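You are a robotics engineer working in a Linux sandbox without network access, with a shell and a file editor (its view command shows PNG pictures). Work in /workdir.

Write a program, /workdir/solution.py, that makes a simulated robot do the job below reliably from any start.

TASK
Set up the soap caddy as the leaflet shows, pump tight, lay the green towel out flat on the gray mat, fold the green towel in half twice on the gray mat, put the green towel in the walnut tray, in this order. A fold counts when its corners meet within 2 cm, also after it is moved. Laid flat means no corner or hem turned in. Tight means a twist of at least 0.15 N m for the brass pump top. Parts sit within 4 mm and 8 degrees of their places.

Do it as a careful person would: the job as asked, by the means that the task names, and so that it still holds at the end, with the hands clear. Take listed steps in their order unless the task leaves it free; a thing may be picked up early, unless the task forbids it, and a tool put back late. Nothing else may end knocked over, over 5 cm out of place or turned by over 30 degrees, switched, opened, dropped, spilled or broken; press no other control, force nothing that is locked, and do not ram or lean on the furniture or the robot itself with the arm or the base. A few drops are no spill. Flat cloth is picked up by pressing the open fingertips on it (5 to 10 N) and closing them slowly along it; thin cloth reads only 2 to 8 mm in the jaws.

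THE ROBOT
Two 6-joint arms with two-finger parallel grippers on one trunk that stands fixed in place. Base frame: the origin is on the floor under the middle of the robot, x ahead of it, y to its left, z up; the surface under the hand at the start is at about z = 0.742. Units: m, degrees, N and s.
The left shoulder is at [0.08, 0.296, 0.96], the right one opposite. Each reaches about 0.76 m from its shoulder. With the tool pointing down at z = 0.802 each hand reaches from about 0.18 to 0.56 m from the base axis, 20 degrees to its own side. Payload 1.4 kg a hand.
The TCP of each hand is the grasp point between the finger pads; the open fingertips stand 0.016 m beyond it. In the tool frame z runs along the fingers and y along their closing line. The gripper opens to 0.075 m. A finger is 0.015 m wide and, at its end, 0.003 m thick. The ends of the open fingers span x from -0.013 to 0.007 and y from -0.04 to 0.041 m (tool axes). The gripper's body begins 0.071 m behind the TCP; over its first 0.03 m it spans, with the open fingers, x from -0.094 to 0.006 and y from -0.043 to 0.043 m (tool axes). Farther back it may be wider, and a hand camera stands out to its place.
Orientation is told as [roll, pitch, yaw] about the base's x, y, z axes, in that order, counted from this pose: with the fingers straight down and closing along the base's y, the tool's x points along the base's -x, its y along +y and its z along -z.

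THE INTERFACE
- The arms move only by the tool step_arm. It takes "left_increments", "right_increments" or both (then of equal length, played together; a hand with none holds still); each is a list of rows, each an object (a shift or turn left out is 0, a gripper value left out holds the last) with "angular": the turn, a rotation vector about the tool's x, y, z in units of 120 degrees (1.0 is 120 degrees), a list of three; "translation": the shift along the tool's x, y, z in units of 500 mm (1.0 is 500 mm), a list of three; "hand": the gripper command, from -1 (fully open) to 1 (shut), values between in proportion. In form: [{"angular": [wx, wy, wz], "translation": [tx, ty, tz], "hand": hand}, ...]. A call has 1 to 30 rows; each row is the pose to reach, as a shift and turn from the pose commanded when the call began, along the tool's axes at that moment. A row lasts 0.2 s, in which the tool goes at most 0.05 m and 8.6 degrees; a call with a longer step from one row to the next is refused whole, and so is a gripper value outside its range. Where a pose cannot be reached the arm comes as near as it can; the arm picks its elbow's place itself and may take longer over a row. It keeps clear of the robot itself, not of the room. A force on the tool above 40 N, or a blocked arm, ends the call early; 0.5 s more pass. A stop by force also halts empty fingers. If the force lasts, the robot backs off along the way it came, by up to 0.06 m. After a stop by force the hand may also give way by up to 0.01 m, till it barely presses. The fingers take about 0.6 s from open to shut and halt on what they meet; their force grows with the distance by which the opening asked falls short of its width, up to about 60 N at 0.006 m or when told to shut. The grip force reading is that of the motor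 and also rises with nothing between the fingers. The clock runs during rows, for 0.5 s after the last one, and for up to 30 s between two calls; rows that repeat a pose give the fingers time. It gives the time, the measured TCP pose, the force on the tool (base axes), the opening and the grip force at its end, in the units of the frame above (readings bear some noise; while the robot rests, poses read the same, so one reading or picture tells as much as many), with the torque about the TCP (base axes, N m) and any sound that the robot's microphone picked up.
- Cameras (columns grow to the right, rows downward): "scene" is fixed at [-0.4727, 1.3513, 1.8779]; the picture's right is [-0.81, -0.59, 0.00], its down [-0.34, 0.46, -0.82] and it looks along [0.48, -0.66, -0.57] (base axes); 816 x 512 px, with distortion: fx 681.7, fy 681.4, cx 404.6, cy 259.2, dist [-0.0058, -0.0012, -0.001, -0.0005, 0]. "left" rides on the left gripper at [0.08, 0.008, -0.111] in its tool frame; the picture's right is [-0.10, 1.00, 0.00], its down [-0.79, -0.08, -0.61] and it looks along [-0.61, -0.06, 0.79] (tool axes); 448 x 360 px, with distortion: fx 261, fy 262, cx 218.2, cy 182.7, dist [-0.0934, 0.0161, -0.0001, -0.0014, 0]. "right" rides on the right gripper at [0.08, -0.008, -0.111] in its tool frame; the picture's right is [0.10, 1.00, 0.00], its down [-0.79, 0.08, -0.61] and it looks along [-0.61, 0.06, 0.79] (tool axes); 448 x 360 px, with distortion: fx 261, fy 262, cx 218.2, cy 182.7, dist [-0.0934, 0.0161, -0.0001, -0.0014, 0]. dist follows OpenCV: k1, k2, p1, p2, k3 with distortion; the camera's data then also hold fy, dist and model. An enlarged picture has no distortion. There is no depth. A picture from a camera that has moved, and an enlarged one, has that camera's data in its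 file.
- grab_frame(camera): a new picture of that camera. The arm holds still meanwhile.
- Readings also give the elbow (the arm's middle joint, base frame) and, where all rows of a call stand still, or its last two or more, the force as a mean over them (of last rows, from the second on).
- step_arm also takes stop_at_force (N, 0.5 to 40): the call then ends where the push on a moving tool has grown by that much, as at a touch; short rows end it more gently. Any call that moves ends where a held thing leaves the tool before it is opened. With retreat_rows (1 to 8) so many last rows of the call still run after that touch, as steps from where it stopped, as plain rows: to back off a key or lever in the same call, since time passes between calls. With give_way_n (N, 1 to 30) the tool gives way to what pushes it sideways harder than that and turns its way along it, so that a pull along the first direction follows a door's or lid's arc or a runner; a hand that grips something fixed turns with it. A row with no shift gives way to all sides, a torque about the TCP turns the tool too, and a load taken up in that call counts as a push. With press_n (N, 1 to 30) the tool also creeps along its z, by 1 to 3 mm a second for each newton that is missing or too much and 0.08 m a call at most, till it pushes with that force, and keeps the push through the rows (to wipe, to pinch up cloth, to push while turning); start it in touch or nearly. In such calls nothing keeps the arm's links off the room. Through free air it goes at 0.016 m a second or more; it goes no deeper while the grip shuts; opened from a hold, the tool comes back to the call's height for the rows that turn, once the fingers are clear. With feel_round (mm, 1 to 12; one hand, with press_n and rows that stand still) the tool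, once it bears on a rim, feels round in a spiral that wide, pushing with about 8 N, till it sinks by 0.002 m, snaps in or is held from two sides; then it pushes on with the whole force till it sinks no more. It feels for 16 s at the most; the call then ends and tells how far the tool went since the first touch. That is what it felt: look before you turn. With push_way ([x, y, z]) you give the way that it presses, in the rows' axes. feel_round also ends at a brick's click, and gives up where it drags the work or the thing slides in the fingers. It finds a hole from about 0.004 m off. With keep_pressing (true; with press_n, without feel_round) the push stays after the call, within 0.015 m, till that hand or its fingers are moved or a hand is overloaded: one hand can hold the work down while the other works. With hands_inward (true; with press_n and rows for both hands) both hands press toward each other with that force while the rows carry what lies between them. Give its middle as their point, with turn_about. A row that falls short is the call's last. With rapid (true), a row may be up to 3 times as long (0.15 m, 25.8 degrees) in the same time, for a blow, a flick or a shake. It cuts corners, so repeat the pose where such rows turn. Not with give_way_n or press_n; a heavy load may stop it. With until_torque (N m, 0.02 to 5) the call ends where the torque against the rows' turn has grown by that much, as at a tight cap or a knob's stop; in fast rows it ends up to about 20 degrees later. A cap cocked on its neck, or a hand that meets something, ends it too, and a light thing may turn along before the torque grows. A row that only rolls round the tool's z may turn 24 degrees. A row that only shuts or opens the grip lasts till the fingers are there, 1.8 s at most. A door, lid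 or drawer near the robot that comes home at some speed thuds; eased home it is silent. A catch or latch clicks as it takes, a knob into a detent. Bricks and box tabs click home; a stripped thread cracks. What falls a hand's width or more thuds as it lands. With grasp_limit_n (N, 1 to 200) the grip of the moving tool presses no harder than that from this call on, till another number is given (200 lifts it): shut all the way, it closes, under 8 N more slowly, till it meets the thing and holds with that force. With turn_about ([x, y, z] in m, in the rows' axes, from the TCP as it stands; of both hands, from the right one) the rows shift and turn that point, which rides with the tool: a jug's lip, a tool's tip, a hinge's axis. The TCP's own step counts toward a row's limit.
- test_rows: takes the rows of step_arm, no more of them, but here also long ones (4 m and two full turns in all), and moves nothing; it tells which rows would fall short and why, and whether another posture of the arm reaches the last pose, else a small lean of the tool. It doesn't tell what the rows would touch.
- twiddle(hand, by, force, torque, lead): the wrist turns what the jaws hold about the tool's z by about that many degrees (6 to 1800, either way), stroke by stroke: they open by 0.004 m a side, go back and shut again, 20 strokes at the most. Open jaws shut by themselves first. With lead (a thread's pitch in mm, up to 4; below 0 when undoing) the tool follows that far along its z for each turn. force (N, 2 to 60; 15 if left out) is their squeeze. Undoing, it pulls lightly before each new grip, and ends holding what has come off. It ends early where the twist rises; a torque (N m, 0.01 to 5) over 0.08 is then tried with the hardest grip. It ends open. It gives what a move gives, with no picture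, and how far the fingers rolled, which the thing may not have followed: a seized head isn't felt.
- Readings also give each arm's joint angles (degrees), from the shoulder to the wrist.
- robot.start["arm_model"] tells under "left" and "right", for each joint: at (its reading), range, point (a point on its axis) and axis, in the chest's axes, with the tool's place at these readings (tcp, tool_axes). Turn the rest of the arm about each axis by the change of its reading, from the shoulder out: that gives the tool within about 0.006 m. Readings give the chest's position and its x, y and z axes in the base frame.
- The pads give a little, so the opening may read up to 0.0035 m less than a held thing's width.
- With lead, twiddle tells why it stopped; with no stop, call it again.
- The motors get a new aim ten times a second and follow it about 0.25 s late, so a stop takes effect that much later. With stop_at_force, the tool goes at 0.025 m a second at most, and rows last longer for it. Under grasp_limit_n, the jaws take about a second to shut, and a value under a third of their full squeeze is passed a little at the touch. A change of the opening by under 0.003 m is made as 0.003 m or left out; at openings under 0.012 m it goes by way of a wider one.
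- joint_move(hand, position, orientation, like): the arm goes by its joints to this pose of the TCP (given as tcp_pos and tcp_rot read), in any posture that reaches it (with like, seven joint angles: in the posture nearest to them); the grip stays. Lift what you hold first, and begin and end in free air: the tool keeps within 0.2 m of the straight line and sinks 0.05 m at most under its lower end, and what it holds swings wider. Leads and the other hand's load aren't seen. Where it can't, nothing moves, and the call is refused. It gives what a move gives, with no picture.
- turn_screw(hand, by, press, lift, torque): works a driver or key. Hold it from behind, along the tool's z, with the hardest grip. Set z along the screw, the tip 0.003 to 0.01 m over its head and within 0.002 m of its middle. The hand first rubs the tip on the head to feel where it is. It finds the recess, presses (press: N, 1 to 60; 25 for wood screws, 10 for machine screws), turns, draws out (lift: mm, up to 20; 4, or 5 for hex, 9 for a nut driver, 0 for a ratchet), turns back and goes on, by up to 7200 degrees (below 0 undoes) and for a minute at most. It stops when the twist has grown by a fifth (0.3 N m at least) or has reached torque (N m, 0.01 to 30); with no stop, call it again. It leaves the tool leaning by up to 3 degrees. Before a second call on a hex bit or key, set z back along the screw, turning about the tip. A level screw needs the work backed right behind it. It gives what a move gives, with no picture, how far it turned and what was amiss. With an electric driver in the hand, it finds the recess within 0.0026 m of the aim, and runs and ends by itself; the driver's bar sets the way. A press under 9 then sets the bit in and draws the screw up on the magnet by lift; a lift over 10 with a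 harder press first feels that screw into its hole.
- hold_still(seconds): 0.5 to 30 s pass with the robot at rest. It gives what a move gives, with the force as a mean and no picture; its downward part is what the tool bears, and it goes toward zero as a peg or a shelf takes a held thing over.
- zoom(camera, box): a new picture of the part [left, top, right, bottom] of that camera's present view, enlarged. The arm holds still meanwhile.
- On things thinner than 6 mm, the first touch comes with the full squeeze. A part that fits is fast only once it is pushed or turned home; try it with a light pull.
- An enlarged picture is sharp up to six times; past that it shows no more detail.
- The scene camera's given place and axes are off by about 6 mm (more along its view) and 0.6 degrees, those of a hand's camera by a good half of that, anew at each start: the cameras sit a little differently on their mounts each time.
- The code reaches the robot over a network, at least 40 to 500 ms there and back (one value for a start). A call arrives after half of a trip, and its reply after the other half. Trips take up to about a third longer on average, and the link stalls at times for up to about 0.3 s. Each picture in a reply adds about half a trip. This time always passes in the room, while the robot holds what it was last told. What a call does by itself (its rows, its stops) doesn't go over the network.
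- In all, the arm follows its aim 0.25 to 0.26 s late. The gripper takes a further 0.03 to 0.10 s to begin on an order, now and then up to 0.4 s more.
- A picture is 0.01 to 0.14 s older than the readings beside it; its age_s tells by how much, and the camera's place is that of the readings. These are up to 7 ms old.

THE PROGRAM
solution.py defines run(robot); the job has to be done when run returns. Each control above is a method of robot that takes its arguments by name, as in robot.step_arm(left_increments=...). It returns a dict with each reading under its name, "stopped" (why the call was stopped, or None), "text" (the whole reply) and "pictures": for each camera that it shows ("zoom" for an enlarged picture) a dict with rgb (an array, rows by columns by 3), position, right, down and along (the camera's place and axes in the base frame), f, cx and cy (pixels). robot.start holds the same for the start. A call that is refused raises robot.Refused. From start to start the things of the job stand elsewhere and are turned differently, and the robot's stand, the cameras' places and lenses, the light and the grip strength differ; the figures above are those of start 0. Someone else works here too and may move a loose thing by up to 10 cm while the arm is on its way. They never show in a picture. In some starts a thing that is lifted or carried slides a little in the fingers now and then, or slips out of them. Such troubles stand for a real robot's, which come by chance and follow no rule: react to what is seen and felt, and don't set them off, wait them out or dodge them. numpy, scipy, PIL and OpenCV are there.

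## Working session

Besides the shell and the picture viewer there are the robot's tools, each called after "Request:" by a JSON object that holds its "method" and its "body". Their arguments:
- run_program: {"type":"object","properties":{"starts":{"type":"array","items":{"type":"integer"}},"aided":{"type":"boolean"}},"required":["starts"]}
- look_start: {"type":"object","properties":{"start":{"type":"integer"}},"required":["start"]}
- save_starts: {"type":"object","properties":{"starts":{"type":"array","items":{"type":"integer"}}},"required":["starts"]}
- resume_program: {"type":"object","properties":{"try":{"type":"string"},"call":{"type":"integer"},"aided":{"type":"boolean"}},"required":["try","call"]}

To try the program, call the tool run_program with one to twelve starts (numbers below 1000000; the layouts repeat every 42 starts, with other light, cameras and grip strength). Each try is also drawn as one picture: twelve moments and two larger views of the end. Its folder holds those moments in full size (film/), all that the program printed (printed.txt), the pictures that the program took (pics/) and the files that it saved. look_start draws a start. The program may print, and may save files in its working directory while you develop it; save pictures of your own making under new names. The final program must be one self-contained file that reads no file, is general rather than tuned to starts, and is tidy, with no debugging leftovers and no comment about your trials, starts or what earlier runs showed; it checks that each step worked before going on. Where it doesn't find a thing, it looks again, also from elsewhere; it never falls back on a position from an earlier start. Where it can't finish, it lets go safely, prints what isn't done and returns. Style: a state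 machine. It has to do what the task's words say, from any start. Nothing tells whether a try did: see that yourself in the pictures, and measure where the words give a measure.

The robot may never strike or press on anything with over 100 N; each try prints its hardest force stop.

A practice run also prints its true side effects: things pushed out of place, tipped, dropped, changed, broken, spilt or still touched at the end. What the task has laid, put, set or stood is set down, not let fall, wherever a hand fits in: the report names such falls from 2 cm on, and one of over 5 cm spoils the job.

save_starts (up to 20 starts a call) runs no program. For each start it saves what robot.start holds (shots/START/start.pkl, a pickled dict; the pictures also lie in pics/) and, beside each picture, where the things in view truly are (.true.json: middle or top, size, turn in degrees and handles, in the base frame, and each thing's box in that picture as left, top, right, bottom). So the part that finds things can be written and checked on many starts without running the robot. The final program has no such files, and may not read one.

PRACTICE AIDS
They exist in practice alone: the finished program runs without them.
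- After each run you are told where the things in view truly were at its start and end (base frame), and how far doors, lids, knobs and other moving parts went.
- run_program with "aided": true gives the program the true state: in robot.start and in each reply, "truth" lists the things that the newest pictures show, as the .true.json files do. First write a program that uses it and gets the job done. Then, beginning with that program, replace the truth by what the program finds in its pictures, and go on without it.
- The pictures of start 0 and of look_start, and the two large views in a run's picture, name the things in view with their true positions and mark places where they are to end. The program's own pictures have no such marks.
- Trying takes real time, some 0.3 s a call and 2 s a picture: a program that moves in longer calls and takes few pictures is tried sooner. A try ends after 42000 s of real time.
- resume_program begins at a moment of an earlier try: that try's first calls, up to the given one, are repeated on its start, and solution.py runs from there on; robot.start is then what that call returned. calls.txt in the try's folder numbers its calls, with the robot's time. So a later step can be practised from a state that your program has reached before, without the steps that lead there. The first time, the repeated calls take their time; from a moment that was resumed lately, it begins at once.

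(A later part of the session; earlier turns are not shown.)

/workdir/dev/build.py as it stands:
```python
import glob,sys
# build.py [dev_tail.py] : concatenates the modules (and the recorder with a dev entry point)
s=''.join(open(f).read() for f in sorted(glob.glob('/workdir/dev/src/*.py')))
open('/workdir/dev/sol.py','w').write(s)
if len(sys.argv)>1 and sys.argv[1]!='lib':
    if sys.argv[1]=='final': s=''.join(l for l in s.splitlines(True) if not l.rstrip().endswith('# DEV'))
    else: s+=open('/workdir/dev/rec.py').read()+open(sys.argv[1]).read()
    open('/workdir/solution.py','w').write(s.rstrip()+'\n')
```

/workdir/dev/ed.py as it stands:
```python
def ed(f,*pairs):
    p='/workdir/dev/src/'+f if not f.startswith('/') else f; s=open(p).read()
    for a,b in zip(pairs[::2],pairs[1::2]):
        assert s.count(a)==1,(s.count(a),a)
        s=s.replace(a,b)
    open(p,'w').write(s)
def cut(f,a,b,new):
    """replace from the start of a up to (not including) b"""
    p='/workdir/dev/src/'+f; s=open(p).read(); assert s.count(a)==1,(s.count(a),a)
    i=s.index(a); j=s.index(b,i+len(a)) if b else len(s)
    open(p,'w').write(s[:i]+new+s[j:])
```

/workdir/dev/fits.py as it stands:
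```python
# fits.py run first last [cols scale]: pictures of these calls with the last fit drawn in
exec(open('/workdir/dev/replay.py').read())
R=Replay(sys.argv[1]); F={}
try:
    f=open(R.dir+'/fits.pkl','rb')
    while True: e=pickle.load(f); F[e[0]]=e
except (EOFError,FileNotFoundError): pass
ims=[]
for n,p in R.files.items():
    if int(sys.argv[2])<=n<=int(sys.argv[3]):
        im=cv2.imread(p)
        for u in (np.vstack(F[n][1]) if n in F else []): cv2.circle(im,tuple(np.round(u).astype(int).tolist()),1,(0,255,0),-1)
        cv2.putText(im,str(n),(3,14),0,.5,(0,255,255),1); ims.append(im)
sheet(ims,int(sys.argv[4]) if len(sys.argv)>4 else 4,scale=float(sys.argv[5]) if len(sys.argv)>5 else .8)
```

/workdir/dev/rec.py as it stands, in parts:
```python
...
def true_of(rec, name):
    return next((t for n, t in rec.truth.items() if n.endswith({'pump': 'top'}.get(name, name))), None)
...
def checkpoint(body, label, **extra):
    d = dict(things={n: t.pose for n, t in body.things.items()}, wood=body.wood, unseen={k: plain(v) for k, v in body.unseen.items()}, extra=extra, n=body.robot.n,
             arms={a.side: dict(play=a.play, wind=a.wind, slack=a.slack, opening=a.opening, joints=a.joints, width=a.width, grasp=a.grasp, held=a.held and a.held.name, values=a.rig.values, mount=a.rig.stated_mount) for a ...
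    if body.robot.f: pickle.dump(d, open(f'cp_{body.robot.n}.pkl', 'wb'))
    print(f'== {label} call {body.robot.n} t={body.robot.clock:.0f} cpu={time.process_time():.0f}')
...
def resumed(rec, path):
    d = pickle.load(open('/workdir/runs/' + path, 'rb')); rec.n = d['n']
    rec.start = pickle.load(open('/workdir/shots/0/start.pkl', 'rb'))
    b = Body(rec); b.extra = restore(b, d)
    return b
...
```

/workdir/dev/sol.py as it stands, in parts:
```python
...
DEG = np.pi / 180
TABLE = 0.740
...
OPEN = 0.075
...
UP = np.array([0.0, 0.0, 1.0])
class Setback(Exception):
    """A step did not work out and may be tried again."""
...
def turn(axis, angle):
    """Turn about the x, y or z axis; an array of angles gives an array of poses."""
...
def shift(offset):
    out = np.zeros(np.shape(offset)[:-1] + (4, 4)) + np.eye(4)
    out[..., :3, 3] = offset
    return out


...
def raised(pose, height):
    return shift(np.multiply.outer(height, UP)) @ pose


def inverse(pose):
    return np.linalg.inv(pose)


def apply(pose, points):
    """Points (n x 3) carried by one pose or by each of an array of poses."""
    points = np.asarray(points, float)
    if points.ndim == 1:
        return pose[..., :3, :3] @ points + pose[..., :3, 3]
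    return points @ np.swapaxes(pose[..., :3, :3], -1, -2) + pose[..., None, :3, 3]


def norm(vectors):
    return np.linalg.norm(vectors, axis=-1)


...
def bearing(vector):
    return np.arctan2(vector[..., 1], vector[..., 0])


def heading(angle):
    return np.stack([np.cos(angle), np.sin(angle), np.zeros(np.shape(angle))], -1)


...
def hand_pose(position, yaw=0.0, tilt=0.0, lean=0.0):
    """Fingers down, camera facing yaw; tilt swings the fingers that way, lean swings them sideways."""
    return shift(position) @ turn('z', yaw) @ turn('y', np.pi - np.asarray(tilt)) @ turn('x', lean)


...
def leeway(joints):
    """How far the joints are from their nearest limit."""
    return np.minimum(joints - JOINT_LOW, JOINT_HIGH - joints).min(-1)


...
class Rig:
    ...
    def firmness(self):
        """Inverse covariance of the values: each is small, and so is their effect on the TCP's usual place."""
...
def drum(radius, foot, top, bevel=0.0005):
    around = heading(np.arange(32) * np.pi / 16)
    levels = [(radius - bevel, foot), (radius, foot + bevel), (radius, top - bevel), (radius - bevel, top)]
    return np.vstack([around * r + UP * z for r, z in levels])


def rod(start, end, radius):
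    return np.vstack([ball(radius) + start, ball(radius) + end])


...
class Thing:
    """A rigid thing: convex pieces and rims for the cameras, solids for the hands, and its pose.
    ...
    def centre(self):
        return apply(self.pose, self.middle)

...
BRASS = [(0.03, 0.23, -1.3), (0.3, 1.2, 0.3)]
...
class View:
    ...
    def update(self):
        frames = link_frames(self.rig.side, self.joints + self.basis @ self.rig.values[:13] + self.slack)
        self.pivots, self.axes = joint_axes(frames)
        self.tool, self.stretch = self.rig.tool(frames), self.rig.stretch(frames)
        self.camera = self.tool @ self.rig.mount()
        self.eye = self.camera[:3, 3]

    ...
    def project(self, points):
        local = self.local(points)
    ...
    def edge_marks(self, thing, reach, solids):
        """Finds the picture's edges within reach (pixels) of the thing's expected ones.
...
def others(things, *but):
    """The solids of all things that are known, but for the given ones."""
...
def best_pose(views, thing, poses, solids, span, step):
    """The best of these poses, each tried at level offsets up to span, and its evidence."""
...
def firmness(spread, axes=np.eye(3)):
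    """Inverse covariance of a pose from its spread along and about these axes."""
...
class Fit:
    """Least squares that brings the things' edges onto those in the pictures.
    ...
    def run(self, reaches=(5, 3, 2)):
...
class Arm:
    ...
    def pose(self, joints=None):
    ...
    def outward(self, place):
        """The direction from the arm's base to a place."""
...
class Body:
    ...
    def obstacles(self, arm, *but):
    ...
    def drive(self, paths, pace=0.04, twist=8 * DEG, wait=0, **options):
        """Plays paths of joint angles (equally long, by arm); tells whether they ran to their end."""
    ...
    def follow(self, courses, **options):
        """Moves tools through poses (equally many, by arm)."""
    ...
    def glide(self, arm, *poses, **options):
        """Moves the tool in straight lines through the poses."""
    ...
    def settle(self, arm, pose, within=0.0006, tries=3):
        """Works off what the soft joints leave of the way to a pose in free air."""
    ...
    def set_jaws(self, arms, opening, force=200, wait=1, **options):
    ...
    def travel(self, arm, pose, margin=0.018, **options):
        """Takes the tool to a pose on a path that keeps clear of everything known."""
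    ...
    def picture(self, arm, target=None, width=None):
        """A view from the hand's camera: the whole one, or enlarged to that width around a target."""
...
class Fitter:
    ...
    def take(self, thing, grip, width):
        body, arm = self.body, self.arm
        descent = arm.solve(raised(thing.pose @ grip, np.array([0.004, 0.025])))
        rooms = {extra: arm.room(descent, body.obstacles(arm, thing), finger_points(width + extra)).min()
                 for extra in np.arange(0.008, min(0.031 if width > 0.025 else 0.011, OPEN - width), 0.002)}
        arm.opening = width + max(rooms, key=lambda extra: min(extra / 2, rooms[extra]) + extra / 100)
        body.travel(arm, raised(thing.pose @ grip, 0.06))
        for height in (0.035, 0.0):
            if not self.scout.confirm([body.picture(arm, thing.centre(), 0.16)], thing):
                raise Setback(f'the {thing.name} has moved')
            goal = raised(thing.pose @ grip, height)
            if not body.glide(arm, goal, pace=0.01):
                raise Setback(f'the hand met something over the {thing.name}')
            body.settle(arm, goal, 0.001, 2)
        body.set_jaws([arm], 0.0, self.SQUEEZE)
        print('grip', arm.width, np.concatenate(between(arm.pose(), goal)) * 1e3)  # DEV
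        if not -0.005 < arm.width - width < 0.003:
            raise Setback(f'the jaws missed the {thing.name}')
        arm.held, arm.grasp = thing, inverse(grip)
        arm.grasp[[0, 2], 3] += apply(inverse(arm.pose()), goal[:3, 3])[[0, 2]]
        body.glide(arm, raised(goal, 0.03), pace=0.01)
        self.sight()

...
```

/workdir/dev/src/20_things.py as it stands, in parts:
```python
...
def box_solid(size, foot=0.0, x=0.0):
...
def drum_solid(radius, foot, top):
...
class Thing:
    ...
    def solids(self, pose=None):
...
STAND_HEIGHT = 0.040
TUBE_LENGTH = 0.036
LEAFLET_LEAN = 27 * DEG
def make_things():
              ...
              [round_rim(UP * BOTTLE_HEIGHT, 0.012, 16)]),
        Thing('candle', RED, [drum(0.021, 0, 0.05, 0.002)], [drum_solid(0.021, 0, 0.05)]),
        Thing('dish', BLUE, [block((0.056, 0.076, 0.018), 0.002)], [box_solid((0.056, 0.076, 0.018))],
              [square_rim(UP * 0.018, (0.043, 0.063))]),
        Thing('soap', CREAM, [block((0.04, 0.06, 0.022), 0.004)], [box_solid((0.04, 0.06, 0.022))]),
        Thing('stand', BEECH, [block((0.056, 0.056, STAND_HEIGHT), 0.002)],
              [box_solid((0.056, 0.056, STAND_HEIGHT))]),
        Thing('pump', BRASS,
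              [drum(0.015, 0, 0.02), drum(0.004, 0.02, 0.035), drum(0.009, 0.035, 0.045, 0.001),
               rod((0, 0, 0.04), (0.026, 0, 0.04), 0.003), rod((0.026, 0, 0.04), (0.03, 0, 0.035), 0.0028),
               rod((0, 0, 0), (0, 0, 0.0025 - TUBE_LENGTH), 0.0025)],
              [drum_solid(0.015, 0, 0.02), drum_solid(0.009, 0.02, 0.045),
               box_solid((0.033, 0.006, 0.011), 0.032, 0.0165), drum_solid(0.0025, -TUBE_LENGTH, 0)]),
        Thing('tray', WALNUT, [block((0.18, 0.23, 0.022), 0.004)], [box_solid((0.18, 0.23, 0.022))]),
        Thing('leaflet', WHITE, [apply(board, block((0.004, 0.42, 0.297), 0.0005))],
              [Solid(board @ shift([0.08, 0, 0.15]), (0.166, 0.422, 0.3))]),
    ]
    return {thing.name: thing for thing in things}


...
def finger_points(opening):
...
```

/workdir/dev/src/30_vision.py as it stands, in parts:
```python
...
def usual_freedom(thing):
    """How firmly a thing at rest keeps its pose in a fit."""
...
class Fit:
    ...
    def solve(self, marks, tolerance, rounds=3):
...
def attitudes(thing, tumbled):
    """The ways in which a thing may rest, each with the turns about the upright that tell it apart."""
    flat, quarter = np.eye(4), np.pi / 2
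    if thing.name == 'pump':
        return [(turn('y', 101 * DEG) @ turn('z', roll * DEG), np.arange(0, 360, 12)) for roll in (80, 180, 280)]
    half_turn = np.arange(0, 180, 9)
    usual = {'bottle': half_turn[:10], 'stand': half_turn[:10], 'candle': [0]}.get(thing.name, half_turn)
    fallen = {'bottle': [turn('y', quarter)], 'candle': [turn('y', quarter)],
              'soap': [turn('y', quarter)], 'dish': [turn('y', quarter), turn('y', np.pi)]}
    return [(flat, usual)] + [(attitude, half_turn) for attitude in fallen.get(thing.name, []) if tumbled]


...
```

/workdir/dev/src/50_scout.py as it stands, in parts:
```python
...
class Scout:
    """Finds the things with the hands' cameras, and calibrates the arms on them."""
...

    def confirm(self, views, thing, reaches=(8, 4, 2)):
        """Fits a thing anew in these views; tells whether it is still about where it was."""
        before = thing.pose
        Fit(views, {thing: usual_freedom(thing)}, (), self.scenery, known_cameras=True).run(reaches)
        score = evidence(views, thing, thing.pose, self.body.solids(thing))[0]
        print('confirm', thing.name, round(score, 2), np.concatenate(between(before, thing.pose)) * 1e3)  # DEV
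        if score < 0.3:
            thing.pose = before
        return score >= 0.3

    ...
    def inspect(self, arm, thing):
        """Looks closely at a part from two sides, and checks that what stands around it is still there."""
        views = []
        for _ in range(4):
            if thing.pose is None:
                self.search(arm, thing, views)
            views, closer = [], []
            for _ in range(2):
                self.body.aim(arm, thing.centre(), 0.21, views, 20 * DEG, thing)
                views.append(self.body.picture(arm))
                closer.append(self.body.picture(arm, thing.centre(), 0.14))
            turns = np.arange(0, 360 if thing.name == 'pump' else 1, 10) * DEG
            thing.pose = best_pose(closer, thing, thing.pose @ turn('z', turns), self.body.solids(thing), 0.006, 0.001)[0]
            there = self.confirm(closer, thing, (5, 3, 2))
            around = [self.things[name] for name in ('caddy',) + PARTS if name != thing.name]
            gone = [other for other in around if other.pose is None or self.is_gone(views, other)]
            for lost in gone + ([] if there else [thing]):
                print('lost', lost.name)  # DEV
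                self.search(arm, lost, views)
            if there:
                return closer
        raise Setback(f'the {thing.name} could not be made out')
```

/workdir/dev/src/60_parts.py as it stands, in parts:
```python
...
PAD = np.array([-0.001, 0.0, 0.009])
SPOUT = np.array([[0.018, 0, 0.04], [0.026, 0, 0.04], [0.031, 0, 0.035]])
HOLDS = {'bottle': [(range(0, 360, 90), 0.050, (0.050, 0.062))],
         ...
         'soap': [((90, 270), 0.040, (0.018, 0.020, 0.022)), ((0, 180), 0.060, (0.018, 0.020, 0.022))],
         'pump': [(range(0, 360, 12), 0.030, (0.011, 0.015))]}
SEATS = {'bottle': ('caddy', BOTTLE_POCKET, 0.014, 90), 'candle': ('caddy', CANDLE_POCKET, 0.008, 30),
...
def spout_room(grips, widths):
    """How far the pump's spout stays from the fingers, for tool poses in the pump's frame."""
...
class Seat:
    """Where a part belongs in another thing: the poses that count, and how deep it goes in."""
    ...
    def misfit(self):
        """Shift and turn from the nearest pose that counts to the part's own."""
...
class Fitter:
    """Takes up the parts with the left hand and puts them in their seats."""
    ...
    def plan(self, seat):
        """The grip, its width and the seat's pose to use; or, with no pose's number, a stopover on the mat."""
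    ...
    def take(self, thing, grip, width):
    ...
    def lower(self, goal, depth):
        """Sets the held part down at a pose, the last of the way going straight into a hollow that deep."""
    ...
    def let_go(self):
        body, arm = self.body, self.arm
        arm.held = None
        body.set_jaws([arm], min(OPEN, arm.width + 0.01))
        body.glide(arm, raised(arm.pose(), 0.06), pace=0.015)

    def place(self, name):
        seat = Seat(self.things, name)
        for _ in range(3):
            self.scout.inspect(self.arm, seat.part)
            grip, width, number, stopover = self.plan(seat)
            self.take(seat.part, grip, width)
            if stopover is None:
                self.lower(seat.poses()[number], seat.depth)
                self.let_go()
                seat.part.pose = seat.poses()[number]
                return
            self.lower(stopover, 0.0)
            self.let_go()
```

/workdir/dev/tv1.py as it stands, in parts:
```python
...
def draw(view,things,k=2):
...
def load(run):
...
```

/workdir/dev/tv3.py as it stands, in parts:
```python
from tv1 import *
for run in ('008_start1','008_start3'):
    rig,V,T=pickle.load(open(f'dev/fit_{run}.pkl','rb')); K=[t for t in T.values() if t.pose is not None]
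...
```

```bash
cd /workdir/dev; sed -i 's/self.sight()/self.check_hold()/' src/60_parts.py; python build.py t_a.py; python -m pyflakes sol.py 2>&1 | head -3; python -m pylint --version 2>&1 | head -1
```

```text
python3.13: No module named pyflakes
python3.13: No module named pylint
```

Request:
{"method": "resume_program", "body": {"try": "015_start0", "call": 68, "aided": true}}

```text
start 0: the program ran to its end; ended at 143 s after 44 calls; force stops 0; side effects: none; picture: runs/017_start0/film.png
truly, at the start (base frame, m): square soap bottle middle [0.246, 0.501, 0.785], turned -20.0 degrees; votive candle middle [0.324, 0.486, 0.765], turned -176.0 degrees; soap dish middle [0.208, 0.345, 0.749], turned -14.0 degrees; guest soap middle [0.222, 0.265, 0.751], turned 6.0 degrees; brass pump top middle [0.443, 0.532, 0.755], turned -149.0 degrees; green towel middle [0.533, -0.331, 0.759], its own corners [[0.515, -0.233, 0.743], [0.481, -0.344, 0.743], [0.479, -0.415, 0.763], [0.588, -0.232, 0.743]], 34% lying open; gray mat top [0.355, 0.005, 0.742], turned -90.0 degrees; walnut tray top [0.293, -0.38, 0.746], turned -101.0 degrees; marble soap caddy middle [0.35, 0.31, 0.751], turned -90.0 degrees; pump stand middle [0.399, 0.433, 0.76], turned -90.0 degrees; soap caddy leaflet middle [0.685, 0.189, 0.873], turned -96.0 degrees; walnut tray middle [0.293, -0.38, 0.751], turned -101.0 degrees
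truly, at the end (base frame, m): square soap bottle middle [0.383, 0.344, 0.793], turned -90.0 degrees; votive candle middle [0.324, 0.486, 0.765], turned -176.0 degrees; soap dish middle [0.208, 0.345, 0.749], turned -14.0 degrees; guest soap middle [0.222, 0.265, 0.751], turned 6.0 degrees; brass pump top middle [0.372, 0.348, 0.839], turned 175.0 degrees; green towel middle [0.533, -0.331, 0.759], its own corners [[0.515, -0.233, 0.743], [0.481, -0.344, 0.743], [0.479, -0.415, 0.763], [0.588, -0.232, 0.743]], 34% lying open; gray mat top [0.355, 0.005, 0.742], turned -90.0 degrees; walnut tray top [0.293, -0.38, 0.746], turned -101.0 degrees; marble soap caddy middle [0.35, 0.31, 0.751], turned -90.0 degrees; pump stand middle [0.399, 0.433, 0.76], turned -90.0 degrees; walnut tray middle [0.293, -0.38, 0.751], turned -101.0 degrees; soap caddy leaflet middle [0.685, 0.189, 0.873], turned -96.0 degrees
confirm pump 0.67 [  0.4   0.    1.8  -2.6   8.4 -10.5]
plan pump 2.7 1.7 13 [ 45.4  58.5  73.1  58.   47.4 110.6] [-18.6  47.4  97.3  67.6 -44.5  46.5]
confirm pump 0.58 [  0.3  -0.6  -0.3 -27.6  15.   -4.5]
confirm pump 0.49 [  0.9  -0.8   0.9  -5.9 -13.8   1.4]
grip 0.0291 [-1.3 -0.6 -1.1  7.7 -0.3 -0.4]
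 in hand 0.35 [  2.2  -0.2  -1.6   4.3   7.3 -10. ]
 bearings 0.65 [ 1.6  0.9  0.2 -2.1  1.4 -2.2] bearings 0.64 [ 2.8  0.9  0.4 -1.7  0.8 -2.4] in hand 0.34 [ 2.4  0.2 -1.3  0.7  5.6 -4.3]
 bearings 0.57 [ 0.8  0.6  0.2 -1.5  1.7 -1.7] in hand 0.33 [ -0.7   0.1   0.6  -1.7 -13.3   3.3]
 above [ 0.4  0.2 14.4 -1.  -1.4  2.1]
 down [  1.3   0.6   5.1  12.4   3.4 -13.6]
down 100 [0.375, 0.347, 0.843] 177.0 2 caddy [0.35, 0.31] -90.0 tcp [386.2 336.5 851.2] F [-2.4, 1.2, 4.7] M [-0.14, 0.02, 0.06]
more 102 [0.375, 0.347, 0.843] 176.0 2 caddy [0.35, 0.31] -90.0 tcp [386.3 336.7 850.8] F [-4.9, 1.7, 6.6] M [-0.14, 0.0, -0.01]
free 105 [0.379, 0.345, 0.865] -179.0 12 caddy [0.35, 0.31] -90.0 tcp [389.8 337.1 898.6] F [2.7, -1.1, -3.4] M [0.05, -0.15, -0.07]
pump in bottle [  -2.7    3.6   87.1   40.6  -49.6 3058.3] [0.2]
end 112 [0.372, 0.348, 0.839] 175.0 12 caddy [0.35, 0.31] -90.0 tcp [344.1 362.3 926.4] F [4.1, 1.7, 1.7] M [-0.05, 0.05, -0.05]
== on call 112 t=143 cpu=4
```

```bash
cd /workdir/dev; python fits.py 017_start0 71 112 4 0.85
```

```text
(no output)
```

View /workdir/dev/a.png

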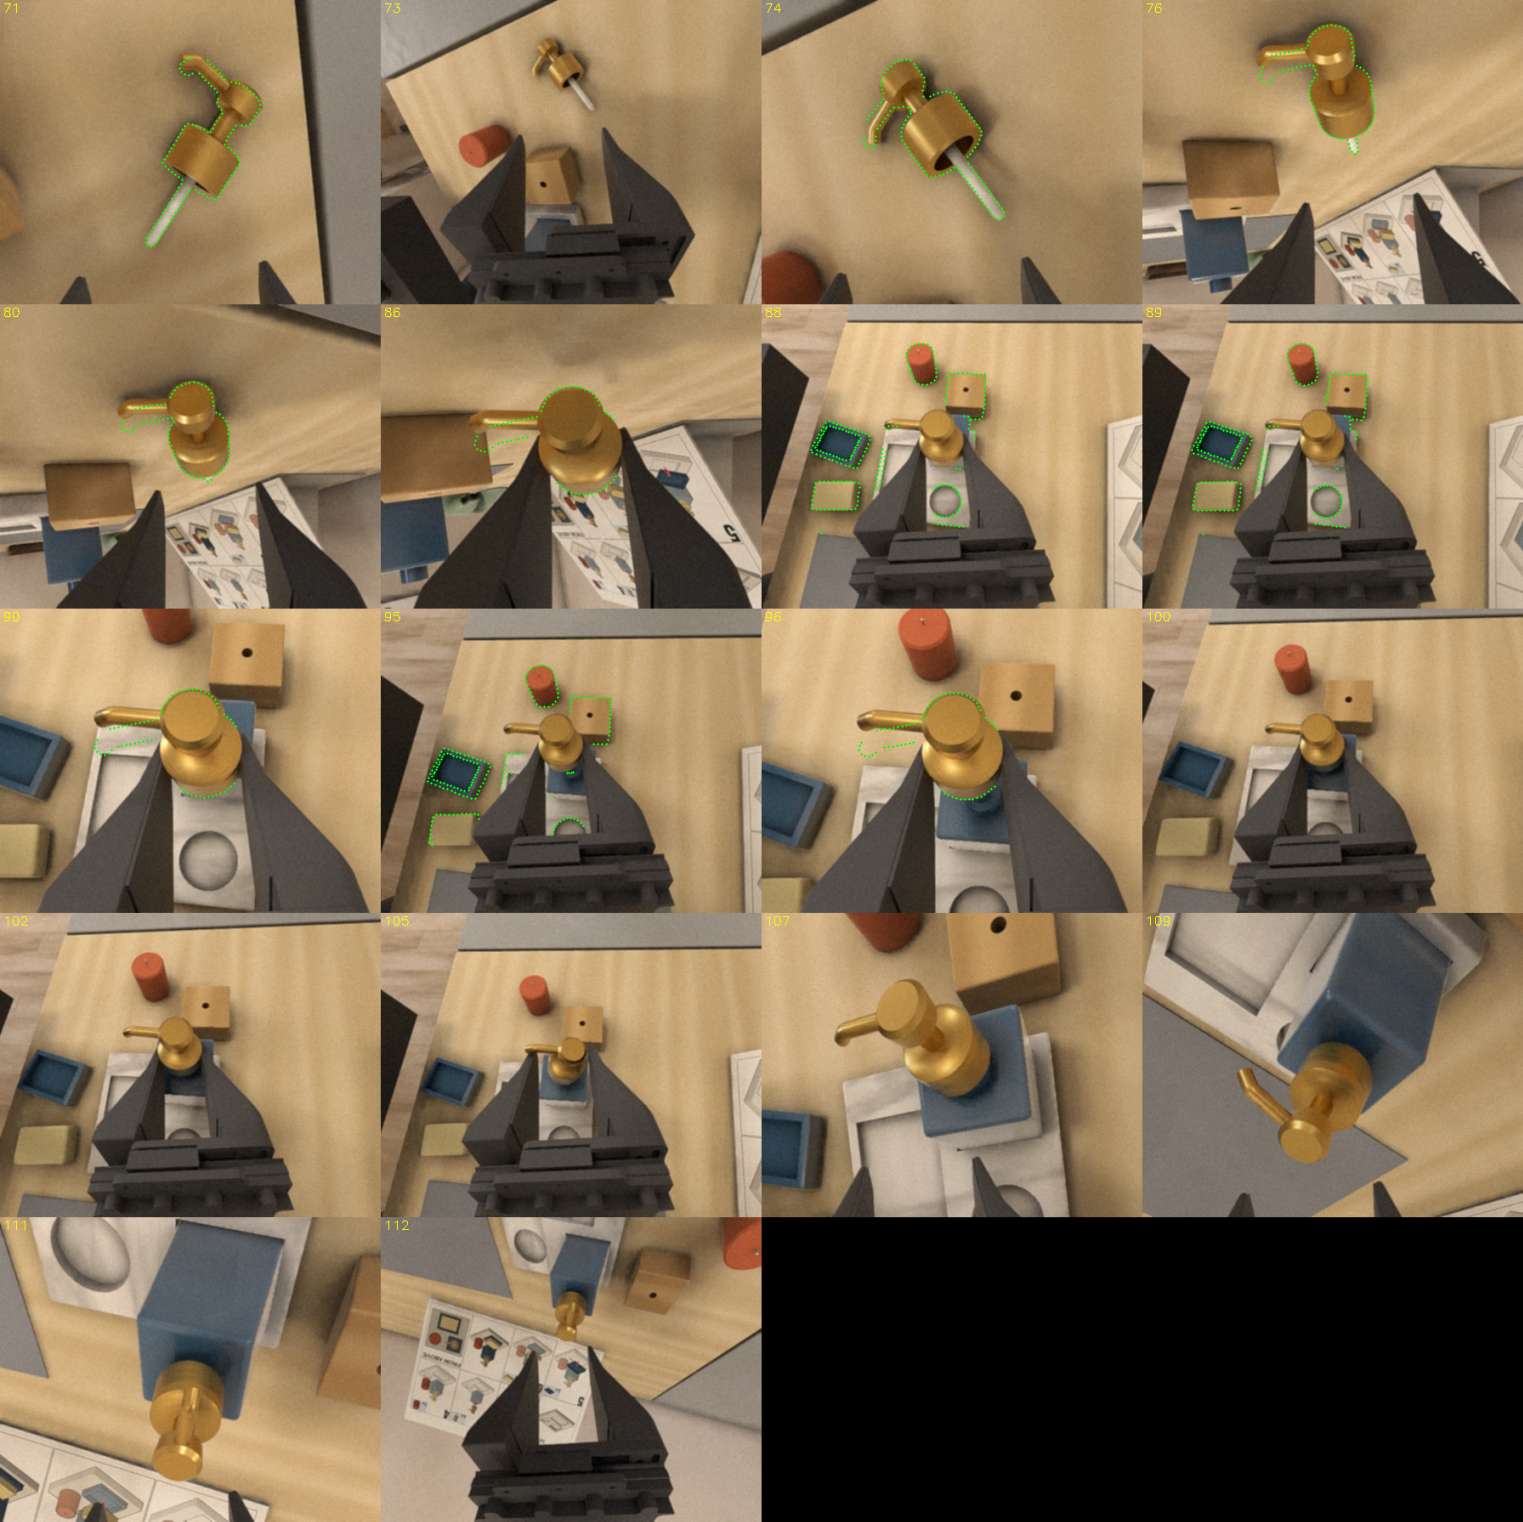

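```bash
cd /workdir/dev; cat > o4.py <<'E'
import sys,pickle; sys.path.insert(0,'/workdir/dev')
from sol import *
np.set_printoptions(precision=1,suppress=True,linewidth=170)
sets=[]
for r in ('008_start1','008_start3'):
    rig,V,T=pickle.load(open(f'/workdir/dev/fit_{r}.pkl','rb'))
    W=[v for v in V if v.tag=='brass pump top' and v.focal>300]; sets.append((W,T)); print(len(W),[round(v.focal/norm(v.eye-T['pump'].centre())/1e3,1) for v in W]); del V
P=dict(R=15,H=20,rs=4,rh=9,h0=35,h1=45,sz=40,kx=26,kz=40,tx=30,tz=35,sr=3,tr=2.8,L=36,ur=2.5,bev=1,cb=.5)
def mk(p):
    p={k:v/1e3 for k,v in p.items()}
    return Thing('pump',BRASS,[drum(p['R'],0,p['H'],p['cb']),drum(p['rs'],p['H'],p['h0']),drum(p['rh'],p['h0'],p['h1'],p['bev']),rod((0,0,p['sz']),(p['kx'],0,p['kz']),p['sr']),rod((p['kx'],0,p['kz']),(p['tx'],0,p['tz']),p['tr']),rod((0,0,0),(0,0,p['ur']-p['L']),p['ur'])],[])
def cost(p,keep=False,reach=(3,)):
    m=mk(p); tot=n=0
    for W,T in sets:
        m.pose=T['pump'].pose; A=[t for t in T.values() if t.name!='pump' and t.pose is not None]; sl=[v.slack for v in W]
        Fit(W,{m:firmness([.01]*3+[.2]*3)},[T['stand']],A).run(reach)
        for v in W:
            a,b,c,k=v.edge_marks(m,3,others(A)); r=((v.project(apply(m.pose,a))-b)*c).sum(-1); tot+=np.minimum(np.abs(r),2).sum()+2*(k-len(r)); n+=k
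        if keep: T['pump'].pose=m.pose
        else:
            for v,s in zip(W,sl): v.slack=s; v.update()
    return tot/n
for W,T in sets: T['pump'].pose=best_pose(W,mk(P),T['pump'].pose@turn('z',np.arange(0,360,5)*DEG),[],.002,.001)[0]
for step in (1,1,.5,.5,.25):
    c=cost(P,True,(6,3,2)); c=cost(P)
    for k in P:
        for d in (step,-step):
            q=dict(P); q[k]+=d
            if q[k]<.1: continue
            e=cost(q)
            if e<c-.002: P,c=q,e; break
    print(round(c,3),P)
import tv1
m=mk(P); ims=[]
for W,T in sets:
    m.pose=T['pump'].pose; print(m.pose[:3]*1e3)
    ims+=[tv1.draw(v,[m],1) for v in W[:4]]
cv2.imwrite('a.png',np.vstack([np.hstack(ims[:4]),np.hstack(ims[4:])]))
E
export OMP_NUM_THREADS=1; time python o4.py
```

```text
5 [np.float64(2.9), np.float64(2.9), np.float64(2.6), np.float64(2.7), np.float64(2.9)]
5 [np.float64(2.8), np.float64(2.8), np.float64(2.5), np.float64(2.8), np.float64(2.5)]
0.775 {'R': 15, 'H': 19, 'rs': 4, 'rh': 10, 'h0': 35, 'h1': 45, 'sz': 41, 'kx': 25, 'kz': 40, 'tx': 30, 'tz': 35, 'sr': 3, 'tr': 2.8, 'L': 36, 'ur': 2.5, 'bev': 1, 'cb': 0.5}
0.738 {'R': 15, 'H': 19, 'rs': 4, 'rh': 10, 'h0': 35, 'h1': 45, 'sz': 40, 'kx': 25, 'kz': 39, 'tx': 30, 'tz': 36, 'sr': 3, 'tr': 1.7999999999999998, 'L': 36, 'ur': 2.5, 'bev': 1, 'cb': 0.5}
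0.68 {'R': 15, 'H': 18.5, 'rs': 4, 'rh': 9.5, 'h0': 34.5, 'h1': 45, 'sz': 40.5, 'kx': 25, 'kz': 39, 'tx': 30, 'tz': 36, 'sr': 3, 'tr': 1.7999999999999998, 'L': 36, 'ur': 2.5, 'bev': 1, 'cb': 0.5}
0.568 {'R': 15, 'H': 18.5, 'rs': 4.5, 'rh': 9.5, 'h0': 34.5, 'h1': 45.5, 'sz': 40.5, 'kx': 25.5, 'kz': 39.5, 'tx': 30.5, 'tz': 36, 'sr': 3, 'tr': 1.7999999999999998, 'L': 36.5, 'ur': 2.5, 'bev': 1, 'cb': 0.5}
0.522 {'R': 15, 'H': 18.75, 'rs': 4.25, 'rh': 9.5, 'h0': 34.75, 'h1': 45.5, 'sz': 40.5, 'kx': 25.75, 'kz': 39.75, 'tx': 30.5, 'tz': 36, 'sr': 3, 'tr': 1.7999999999999998, 'L': 36.5, 'ur': 2.75, 'bev': 1, 'cb': 0.5}
[[ -61.59  797.59  600.05  384.49]
 [ 203.88  598.57 -774.69  570.63]
 [-977.06   74.62 -199.48  758.42]]
[[ 963.27  267.53  -23.06  523.8 ]
 [-267.8   963.43   -9.52  528.87]
 [  19.67   15.34  999.69  779.4 ]]
real	0m12.646s
user	0m11.726s
sys	0m0.887s
```

View /workdir/dev/a.png

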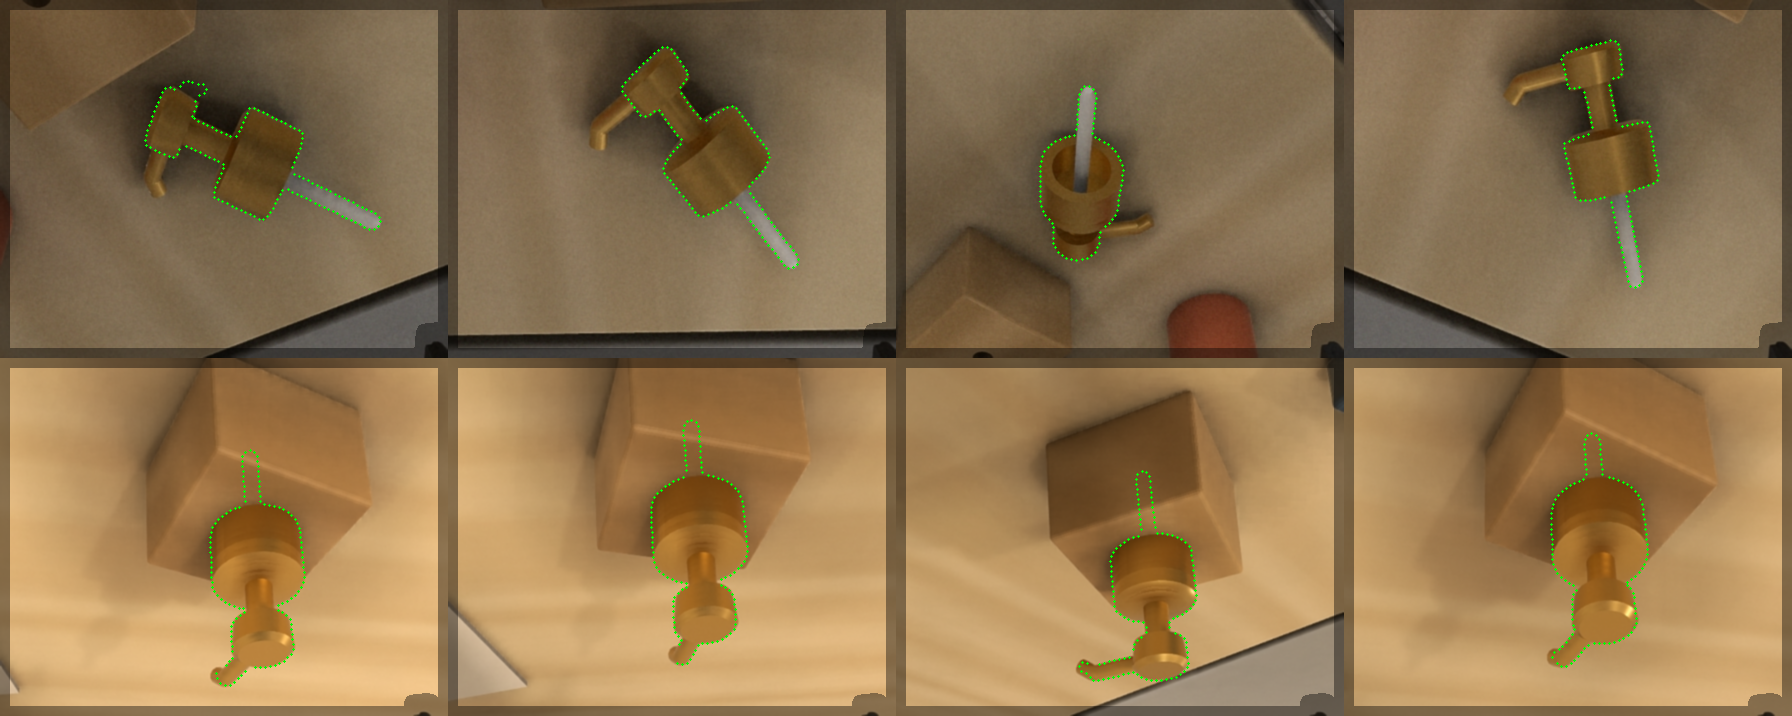

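```bash
cd /workdir/dev; python - <<'E'
s=open('o4.py').read()
s=s.replace("P=dict(R=15,H=20,rs=4,rh=9,h0=35,h1=45,sz=40,kx=26,kz=40,tx=30,tz=35,sr=3,tr=2.8,L=36,ur=2.5,bev=1,cb=.5)","P=dict(R=15,H=19,rs=4,rh=9.5,h0=35,h1=45.5,sz=41,kx=29,kz=39,tx=33,tz=34,sr=3,tr=2.5,L=36,ur=2.5,bev=1,cb=.5)")
s=s.replace("for W,T in sets: T['pump'].pose=best_pose(W,mk(P),","for W,T in sets: T['pump'].pose=best_pose(W,Thing('s',BRASS,mk(P).pieces[3:5],[]),").replace("(1,1,.5,.5,.25)","(1,1,.5,.5,.5,.25,.25)")
open('o4.py','w').write(s)
E
export OMP_NUM_THREADS=1; python o4.py | tail -8; python -c "
import cv2;i=cv2.imread('/workdir/dev/a.png');cv2.imwrite('/workdir/dev/a.png',i[:358,:1344])"
```

```text
0.489 {'R': 14.75, 'H': 19.25, 'rs': 4.5, 'rh': 9.25, 'h0': 34.25, 'h1': 45.5, 'sz': 40.75, 'kx': 30, 'kz': 40, 'tx': 32, 'tz': 35.25, 'sr': 2.75, 'tr': 2.25, 'L': 36.75, 'ur': 2.75, 'bev': 1, 'cb': 0.5}
0.48 {'R': 14.75, 'H': 19.25, 'rs': 4.5, 'rh': 9.25, 'h0': 34.25, 'h1': 45.5, 'sz': 40.75, 'kx': 30, 'kz': 40, 'tx': 31.75, 'tz': 35.5, 'sr': 2.75, 'tr': 2.25, 'L': 36.75, 'ur': 2.75, 'bev': 1, 'cb': 0.5}
[[ 753.97  271.56  598.15  384.42]
 [ 628.    -30.81 -777.6   570.55]
 [-192.74  961.93 -193.77  758.42]]
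[[ 957.91  287.07   -1.16  522.51]
 [-287.07  957.91   -1.34  528.99]
 [   0.72    1.62 1000.    779.18]]
```

View /workdir/dev/a.png

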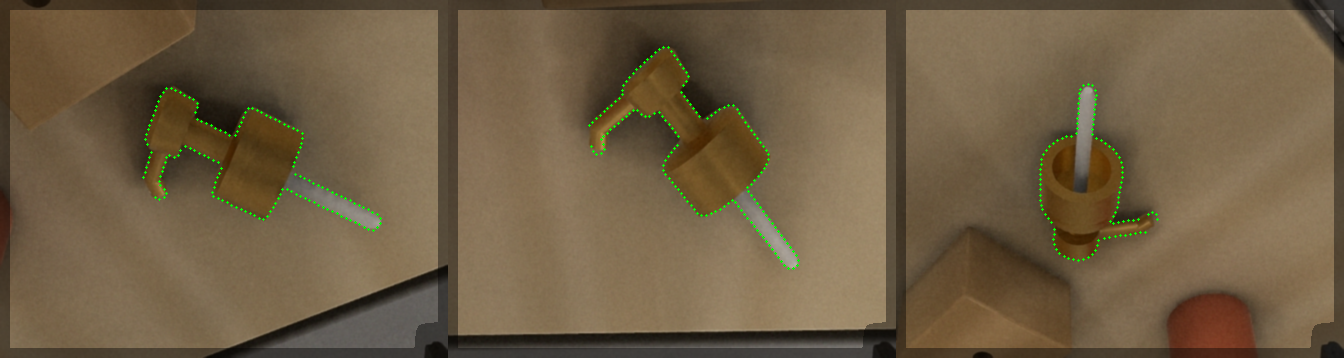

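```bash
cd /workdir/dev; python - <<'E'
from ed import *
cut('20_things.py',"              [drum(0.015, 0, 0.02),","        Thing('tray'",'''              [drum(0.015, 0, 0.019), drum(0.0043, 0.019, 0.0345), drum(0.0093, 0.0345, 0.0453, 0.001),
               rod((0, 0, 0.0407), (0.03, 0, 0.0398), 0.0028), rod((0.03, 0, 0.0398), (0.032, 0, 0.0355), 0.0022),
               rod((0, 0, 0), (0, 0, 0.0026 - TUBE_LENGTH), 0.0026)],
              [drum_solid(0.015, 0, 0.019), drum_solid(0.009, 0.019, 0.045),
               box_solid((0.034, 0.006, 0.011), 0.033, 0.017), drum_solid(0.0025, -TUBE_LENGTH, 0)]),
''')
ed('20_things.py','TUBE_LENGTH = 0.036','TUBE_LENGTH = 0.0365')
ed('30_vision.py','for roll in (80, 180, 280)]','for roll in (79, 281)]')
ed('50_scout.py','''            turns = np.arange(0, 360 if thing.name == 'pump' else 1, 10) * DEG
            thing.pose = best_pose(closer, thing, thing.pose @ turn('z', turns), self.body.solids(thing), 0.006, 0.001)[0]
''','''            thing.pose = best_pose(closer, thing, [thing.pose], self.body.solids(thing), 0.006, 0.001)[0]
''',
'''        before = thing.pose
        Fit(views, {thing: usual_freedom(thing)}, (), self.scenery, known_cameras=True).run(reaches)
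''','''        before = thing.pose
        Fit(views, {thing: usual_freedom(thing)}, (), self.scenery, known_cameras=len(views) == 1).run(reaches)
        if thing.name == 'pump':
            self.find_spout(views)
''',
'''    def confirm(''','''    def find_spout(self, views):
        pump = self.things['pump']
        spout = Thing('spout', pump.colour, pump.pieces[3:5], [])
        poses = pump.pose @ turn('z', np.arange(0, 360, 4) * DEG)
        poses = poses[apply(poses, spout.points)[..., 2].min(1) > TABLE - 0.003]
        pose, score = best_pose(views, spout, poses, self.body.solids(pump) + pump.solids()[:2], 0, 1)
        if score > 0.2:
            pump.pose = pose

    def confirm(''')
ed('60_parts.py','[[0.018, 0, 0.04], [0.026, 0, 0.04], [0.031, 0, 0.035]]','[[0.018, 0, 0.04], [0.024, 0, 0.04], [0.03, 0, 0.04], [0.032, 0, 0.035]]',"0.030, (0.011, 0.015))","0.030, (0.010, 0.014))",
'''        arm.held = None
        body.set_jaws([arm], min(OPEN, arm.width + 0.01))
        body.glide(arm, raised(arm.pose(), 0.06), pace=0.015)
''','''        back = -0.035 * arm.pose()[:3, 2] if arm.held.name == 'pump' else 0.03 * UP
        arm.held = None
        body.set_jaws([arm], min(OPEN, arm.width + 0.01))
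        body.glide(arm, shift(back) @ arm.pose(), shift(back + 0.03 * UP) @ arm.pose(), pace=0.015)
''',
'''    def place(self, name):''','''    def plan_stroke(self, axis):
        """Tool poses for the longest clockwise turn of the pump's collar about an upright axis."""
        arm, pump = self.arm, self.things['pump']
        yaws, best = arm.outward(axis) + np.arange(126, -127, -3) * DEG, []
        for tilt in np.array([8, 16, 24]) * DEG:
            poses = hand_pose(axis + 0.012 * UP, yaws, tilt) @ shift(-PAD)
            joints = np.array([arm.solve(poses), arm.solve(raised(poses, 0.06))])
            room = arm.room(joints, self.body.obstacles(arm, pump, self.things['bottle']), finger_points(0.05))
            free = np.append(((leeway(joints) > 4 * DEG) & (room > 0.008)).all(0), False)
            for first in np.nonzero(spout_room(inverse(pump.pose) @ poses, 0.03) > 0.006)[0]:
                length = min(free[first:].argmin(), 66)
                if length > len(best) + 2:
                    best = poses[first:first + length]
        if len(best) < 10:
            raise Setback('no way to turn the pump')
        return best

    def place(self, name):''')
E
cat > t_a.py <<'E'
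def pt(rec,b,tag):
    b.picture(b.left); g=true_of(rec,'pump'); c=true_of(rec,'caddy'); r=b.reply
    print(tag,rec.n,(np.array(g['centre'])-.009*heading(g['yaw']*DEG))*1e3,g['yaw'],g['tilt'],'cad',c['centre'][:2],c['yaw'],'tcp',b.left.pose()[:3,3]*1e3,round(bearing(-b.left.pose()[:3,0])/DEG),'F',r['left_contact_force'],'M',r['left_wrist_torque'][2])
def main(rec):
    b=resumed(rec,'015_start0/cp_68.pkl'); s=Scout(b); f=Fitter(b,s); arm=b.left; f.SQUEEZE=45
    b.things['bottle'].pose=Seat(b.things,'bottle').poses()[0]
    seat=Seat(b.things,'pump'); s.inspect(arm,seat.part); p=seat.part
    grip,width,number,_=f.plan(seat); f.take(seat.part,grip,width)
    f.lower(seat.poses()[number],seat.depth); pt(rec,b,'down')
    b.drive({arm:[arm.joints]},wait=3,press_n=5,feel_round=3,push_way=(-arm.pose()[2,:3]).tolist()); pt(rec,b,'felt')
    f.let_go(); pt(rec,b,'free')
    s.inspect(arm,p); print('seen',np.concatenate(seat.misfit())*1e3); checkpoint(b,'on')
    for k in range(2):
        P=f.plan_stroke(p.pose[:3,3]); arm.opening=.046
        b.travel(arm,raised(P[0],.06)); b.glide(arm,P[0],pace=.012); b.settle(arm,P[0],.001)
        b.set_jaws([arm],0,15); pt(rec,b,'grip %d'%len(P))
        for part in np.array_split(P,2):
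            b.follow({arm:part},twist=5*DEG,until_torque=.2); pt(rec,b,'turn')
        p.pose=p.pose@turn('z',bearing(arm.pose()[:3,0])-bearing(P[0][:3,0])); arm.held=p; f.let_go()
    checkpoint(b,'two')
E
python build.py t_a.py
```

```text
(no output)
```

Request:
{"method": "resume_program", "body": {"try": "015_start0", "call": 68, "aided": true}}

```text
start 0: the program ran to its end; ended at 153 s after 35 calls; force stops 0; side effects: soap bottle is still touched; soap pump is still touched; picture: runs/018_start0/film.png
truly, at the start (base frame, m): square soap bottle middle [0.246, 0.501, 0.785], turned -20.0 degrees; votive candle middle [0.324, 0.486, 0.765], turned -176.0 degrees; soap dish middle [0.208, 0.345, 0.749], turned -14.0 degrees; guest soap middle [0.222, 0.265, 0.751], turned 6.0 degrees; brass pump top middle [0.443, 0.532, 0.755], turned -149.0 degrees; green towel middle [0.533, -0.331, 0.759], its own corners [[0.515, -0.233, 0.743], [0.481, -0.344, 0.743], [0.479, -0.415, 0.763], [0.588, -0.232, 0.743]], 34% lying open; gray mat top [0.355, 0.005, 0.742], turned -90.0 degrees; walnut tray top [0.293, -0.38, 0.746], turned -101.0 degrees; marble soap caddy middle [0.35, 0.31, 0.751], turned -90.0 degrees; pump stand middle [0.399, 0.433, 0.76], turned -90.0 degrees; soap caddy leaflet middle [0.685, 0.189, 0.873], turned -96.0 degrees; walnut tray middle [0.293, -0.38, 0.751], turned -101.0 degrees
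truly, at the end (base frame, m): square soap bottle middle [0.383, 0.344, 0.793], turned -89.0 degrees; votive candle middle [0.324, 0.486, 0.765], turned -176.0 degrees; soap dish middle [0.208, 0.345, 0.749], turned -14.0 degrees; guest soap middle [0.222, 0.265, 0.751], turned 6.0 degrees; brass pump top middle [0.376, 0.35, 0.838], turned 138.0 degrees; green towel middle [0.533, -0.331, 0.759], its own corners [[0.515, -0.233, 0.743], [0.481, -0.344, 0.743], [0.479, -0.415, 0.763], [0.588, -0.232, 0.743]], 34% lying open; gray mat top [0.355, 0.005, 0.742], turned -90.0 degrees; walnut tray top [0.293, -0.38, 0.746], turned -101.0 degrees; marble soap caddy middle [0.35, 0.31, 0.751], turned -90.0 degrees; pump stand middle [0.399, 0.433, 0.76], turned -90.0 degrees; walnut tray middle [0.293, -0.38, 0.751], turned -101.0 degrees; soap caddy leaflet middle [0.685, 0.189, 0.873], turned -96.0 degrees
confirm pump 0.77 [  0.3   0.5  -0.   40.4 -43.5   6.2]
plan pump 3.4 0.6 9 [ 45.5  67.2  57.5  65.1  21.1 -73.6] [-21.1  19.2 144.3  -9.7 -75.3 -65.8]
confirm pump 0.76 [-0.8 -1.1  0.1  6.   4.5  1.7]
confirm pump 0.75 [  0.2   0.    0.  -26.8  46.6  -9.4]
grip 0.0287 [ 1.5  3.1  0.2  8.7 -8.9 -0.4]
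 in hand 0.68 [ 0.5 -0.2 -0.5 -3.4  4.3 -1.9]
 bearings 0.0 [-0.1 -0.5  0.4  1.4 -0.2  0.5] bearings 0.0 [ 0.3 -0.6  0.5  1.8 -0.5  0.6] in hand 0.61 [ 0.1 -0.  -0.1 -2.7 -6.7  0.8]
 bearings 0.0 [ 0.7 -1.5 -0.4  0.5 -2.3  0.5] in hand 0.63 [-0.2 -0.   0.2  1.1 -0.4 -0.4]
 above [-1.6  0.2 12.7  4.1  8.5 -1.1]
 down [ 0.1  1.  -0.3  2.9 -0.9 -0.3]
down 100 [383.1 343.4 838. ] 133.0 0 cad [0.35, 0.31] -90.0 tcp [380.  338.2 842.9] 62 F [-0.7, -0.3, 2.0] M 0.01
   [101] the left tool went since the first touch: [0.0004, 0.0006, -0.001]
felt 102 [383.7 344.  838. ] 138.0 0 cad [0.35, 0.31] -90.0 tcp [381.9 336.3 839.7] 66 F [-2.6, 4.1, 9.5] M -0.5
EXC Setback("a move lies beyond the left arm's reach") [('let_go', 1523), ('glide', 1090), ('follow', 1084)]
```

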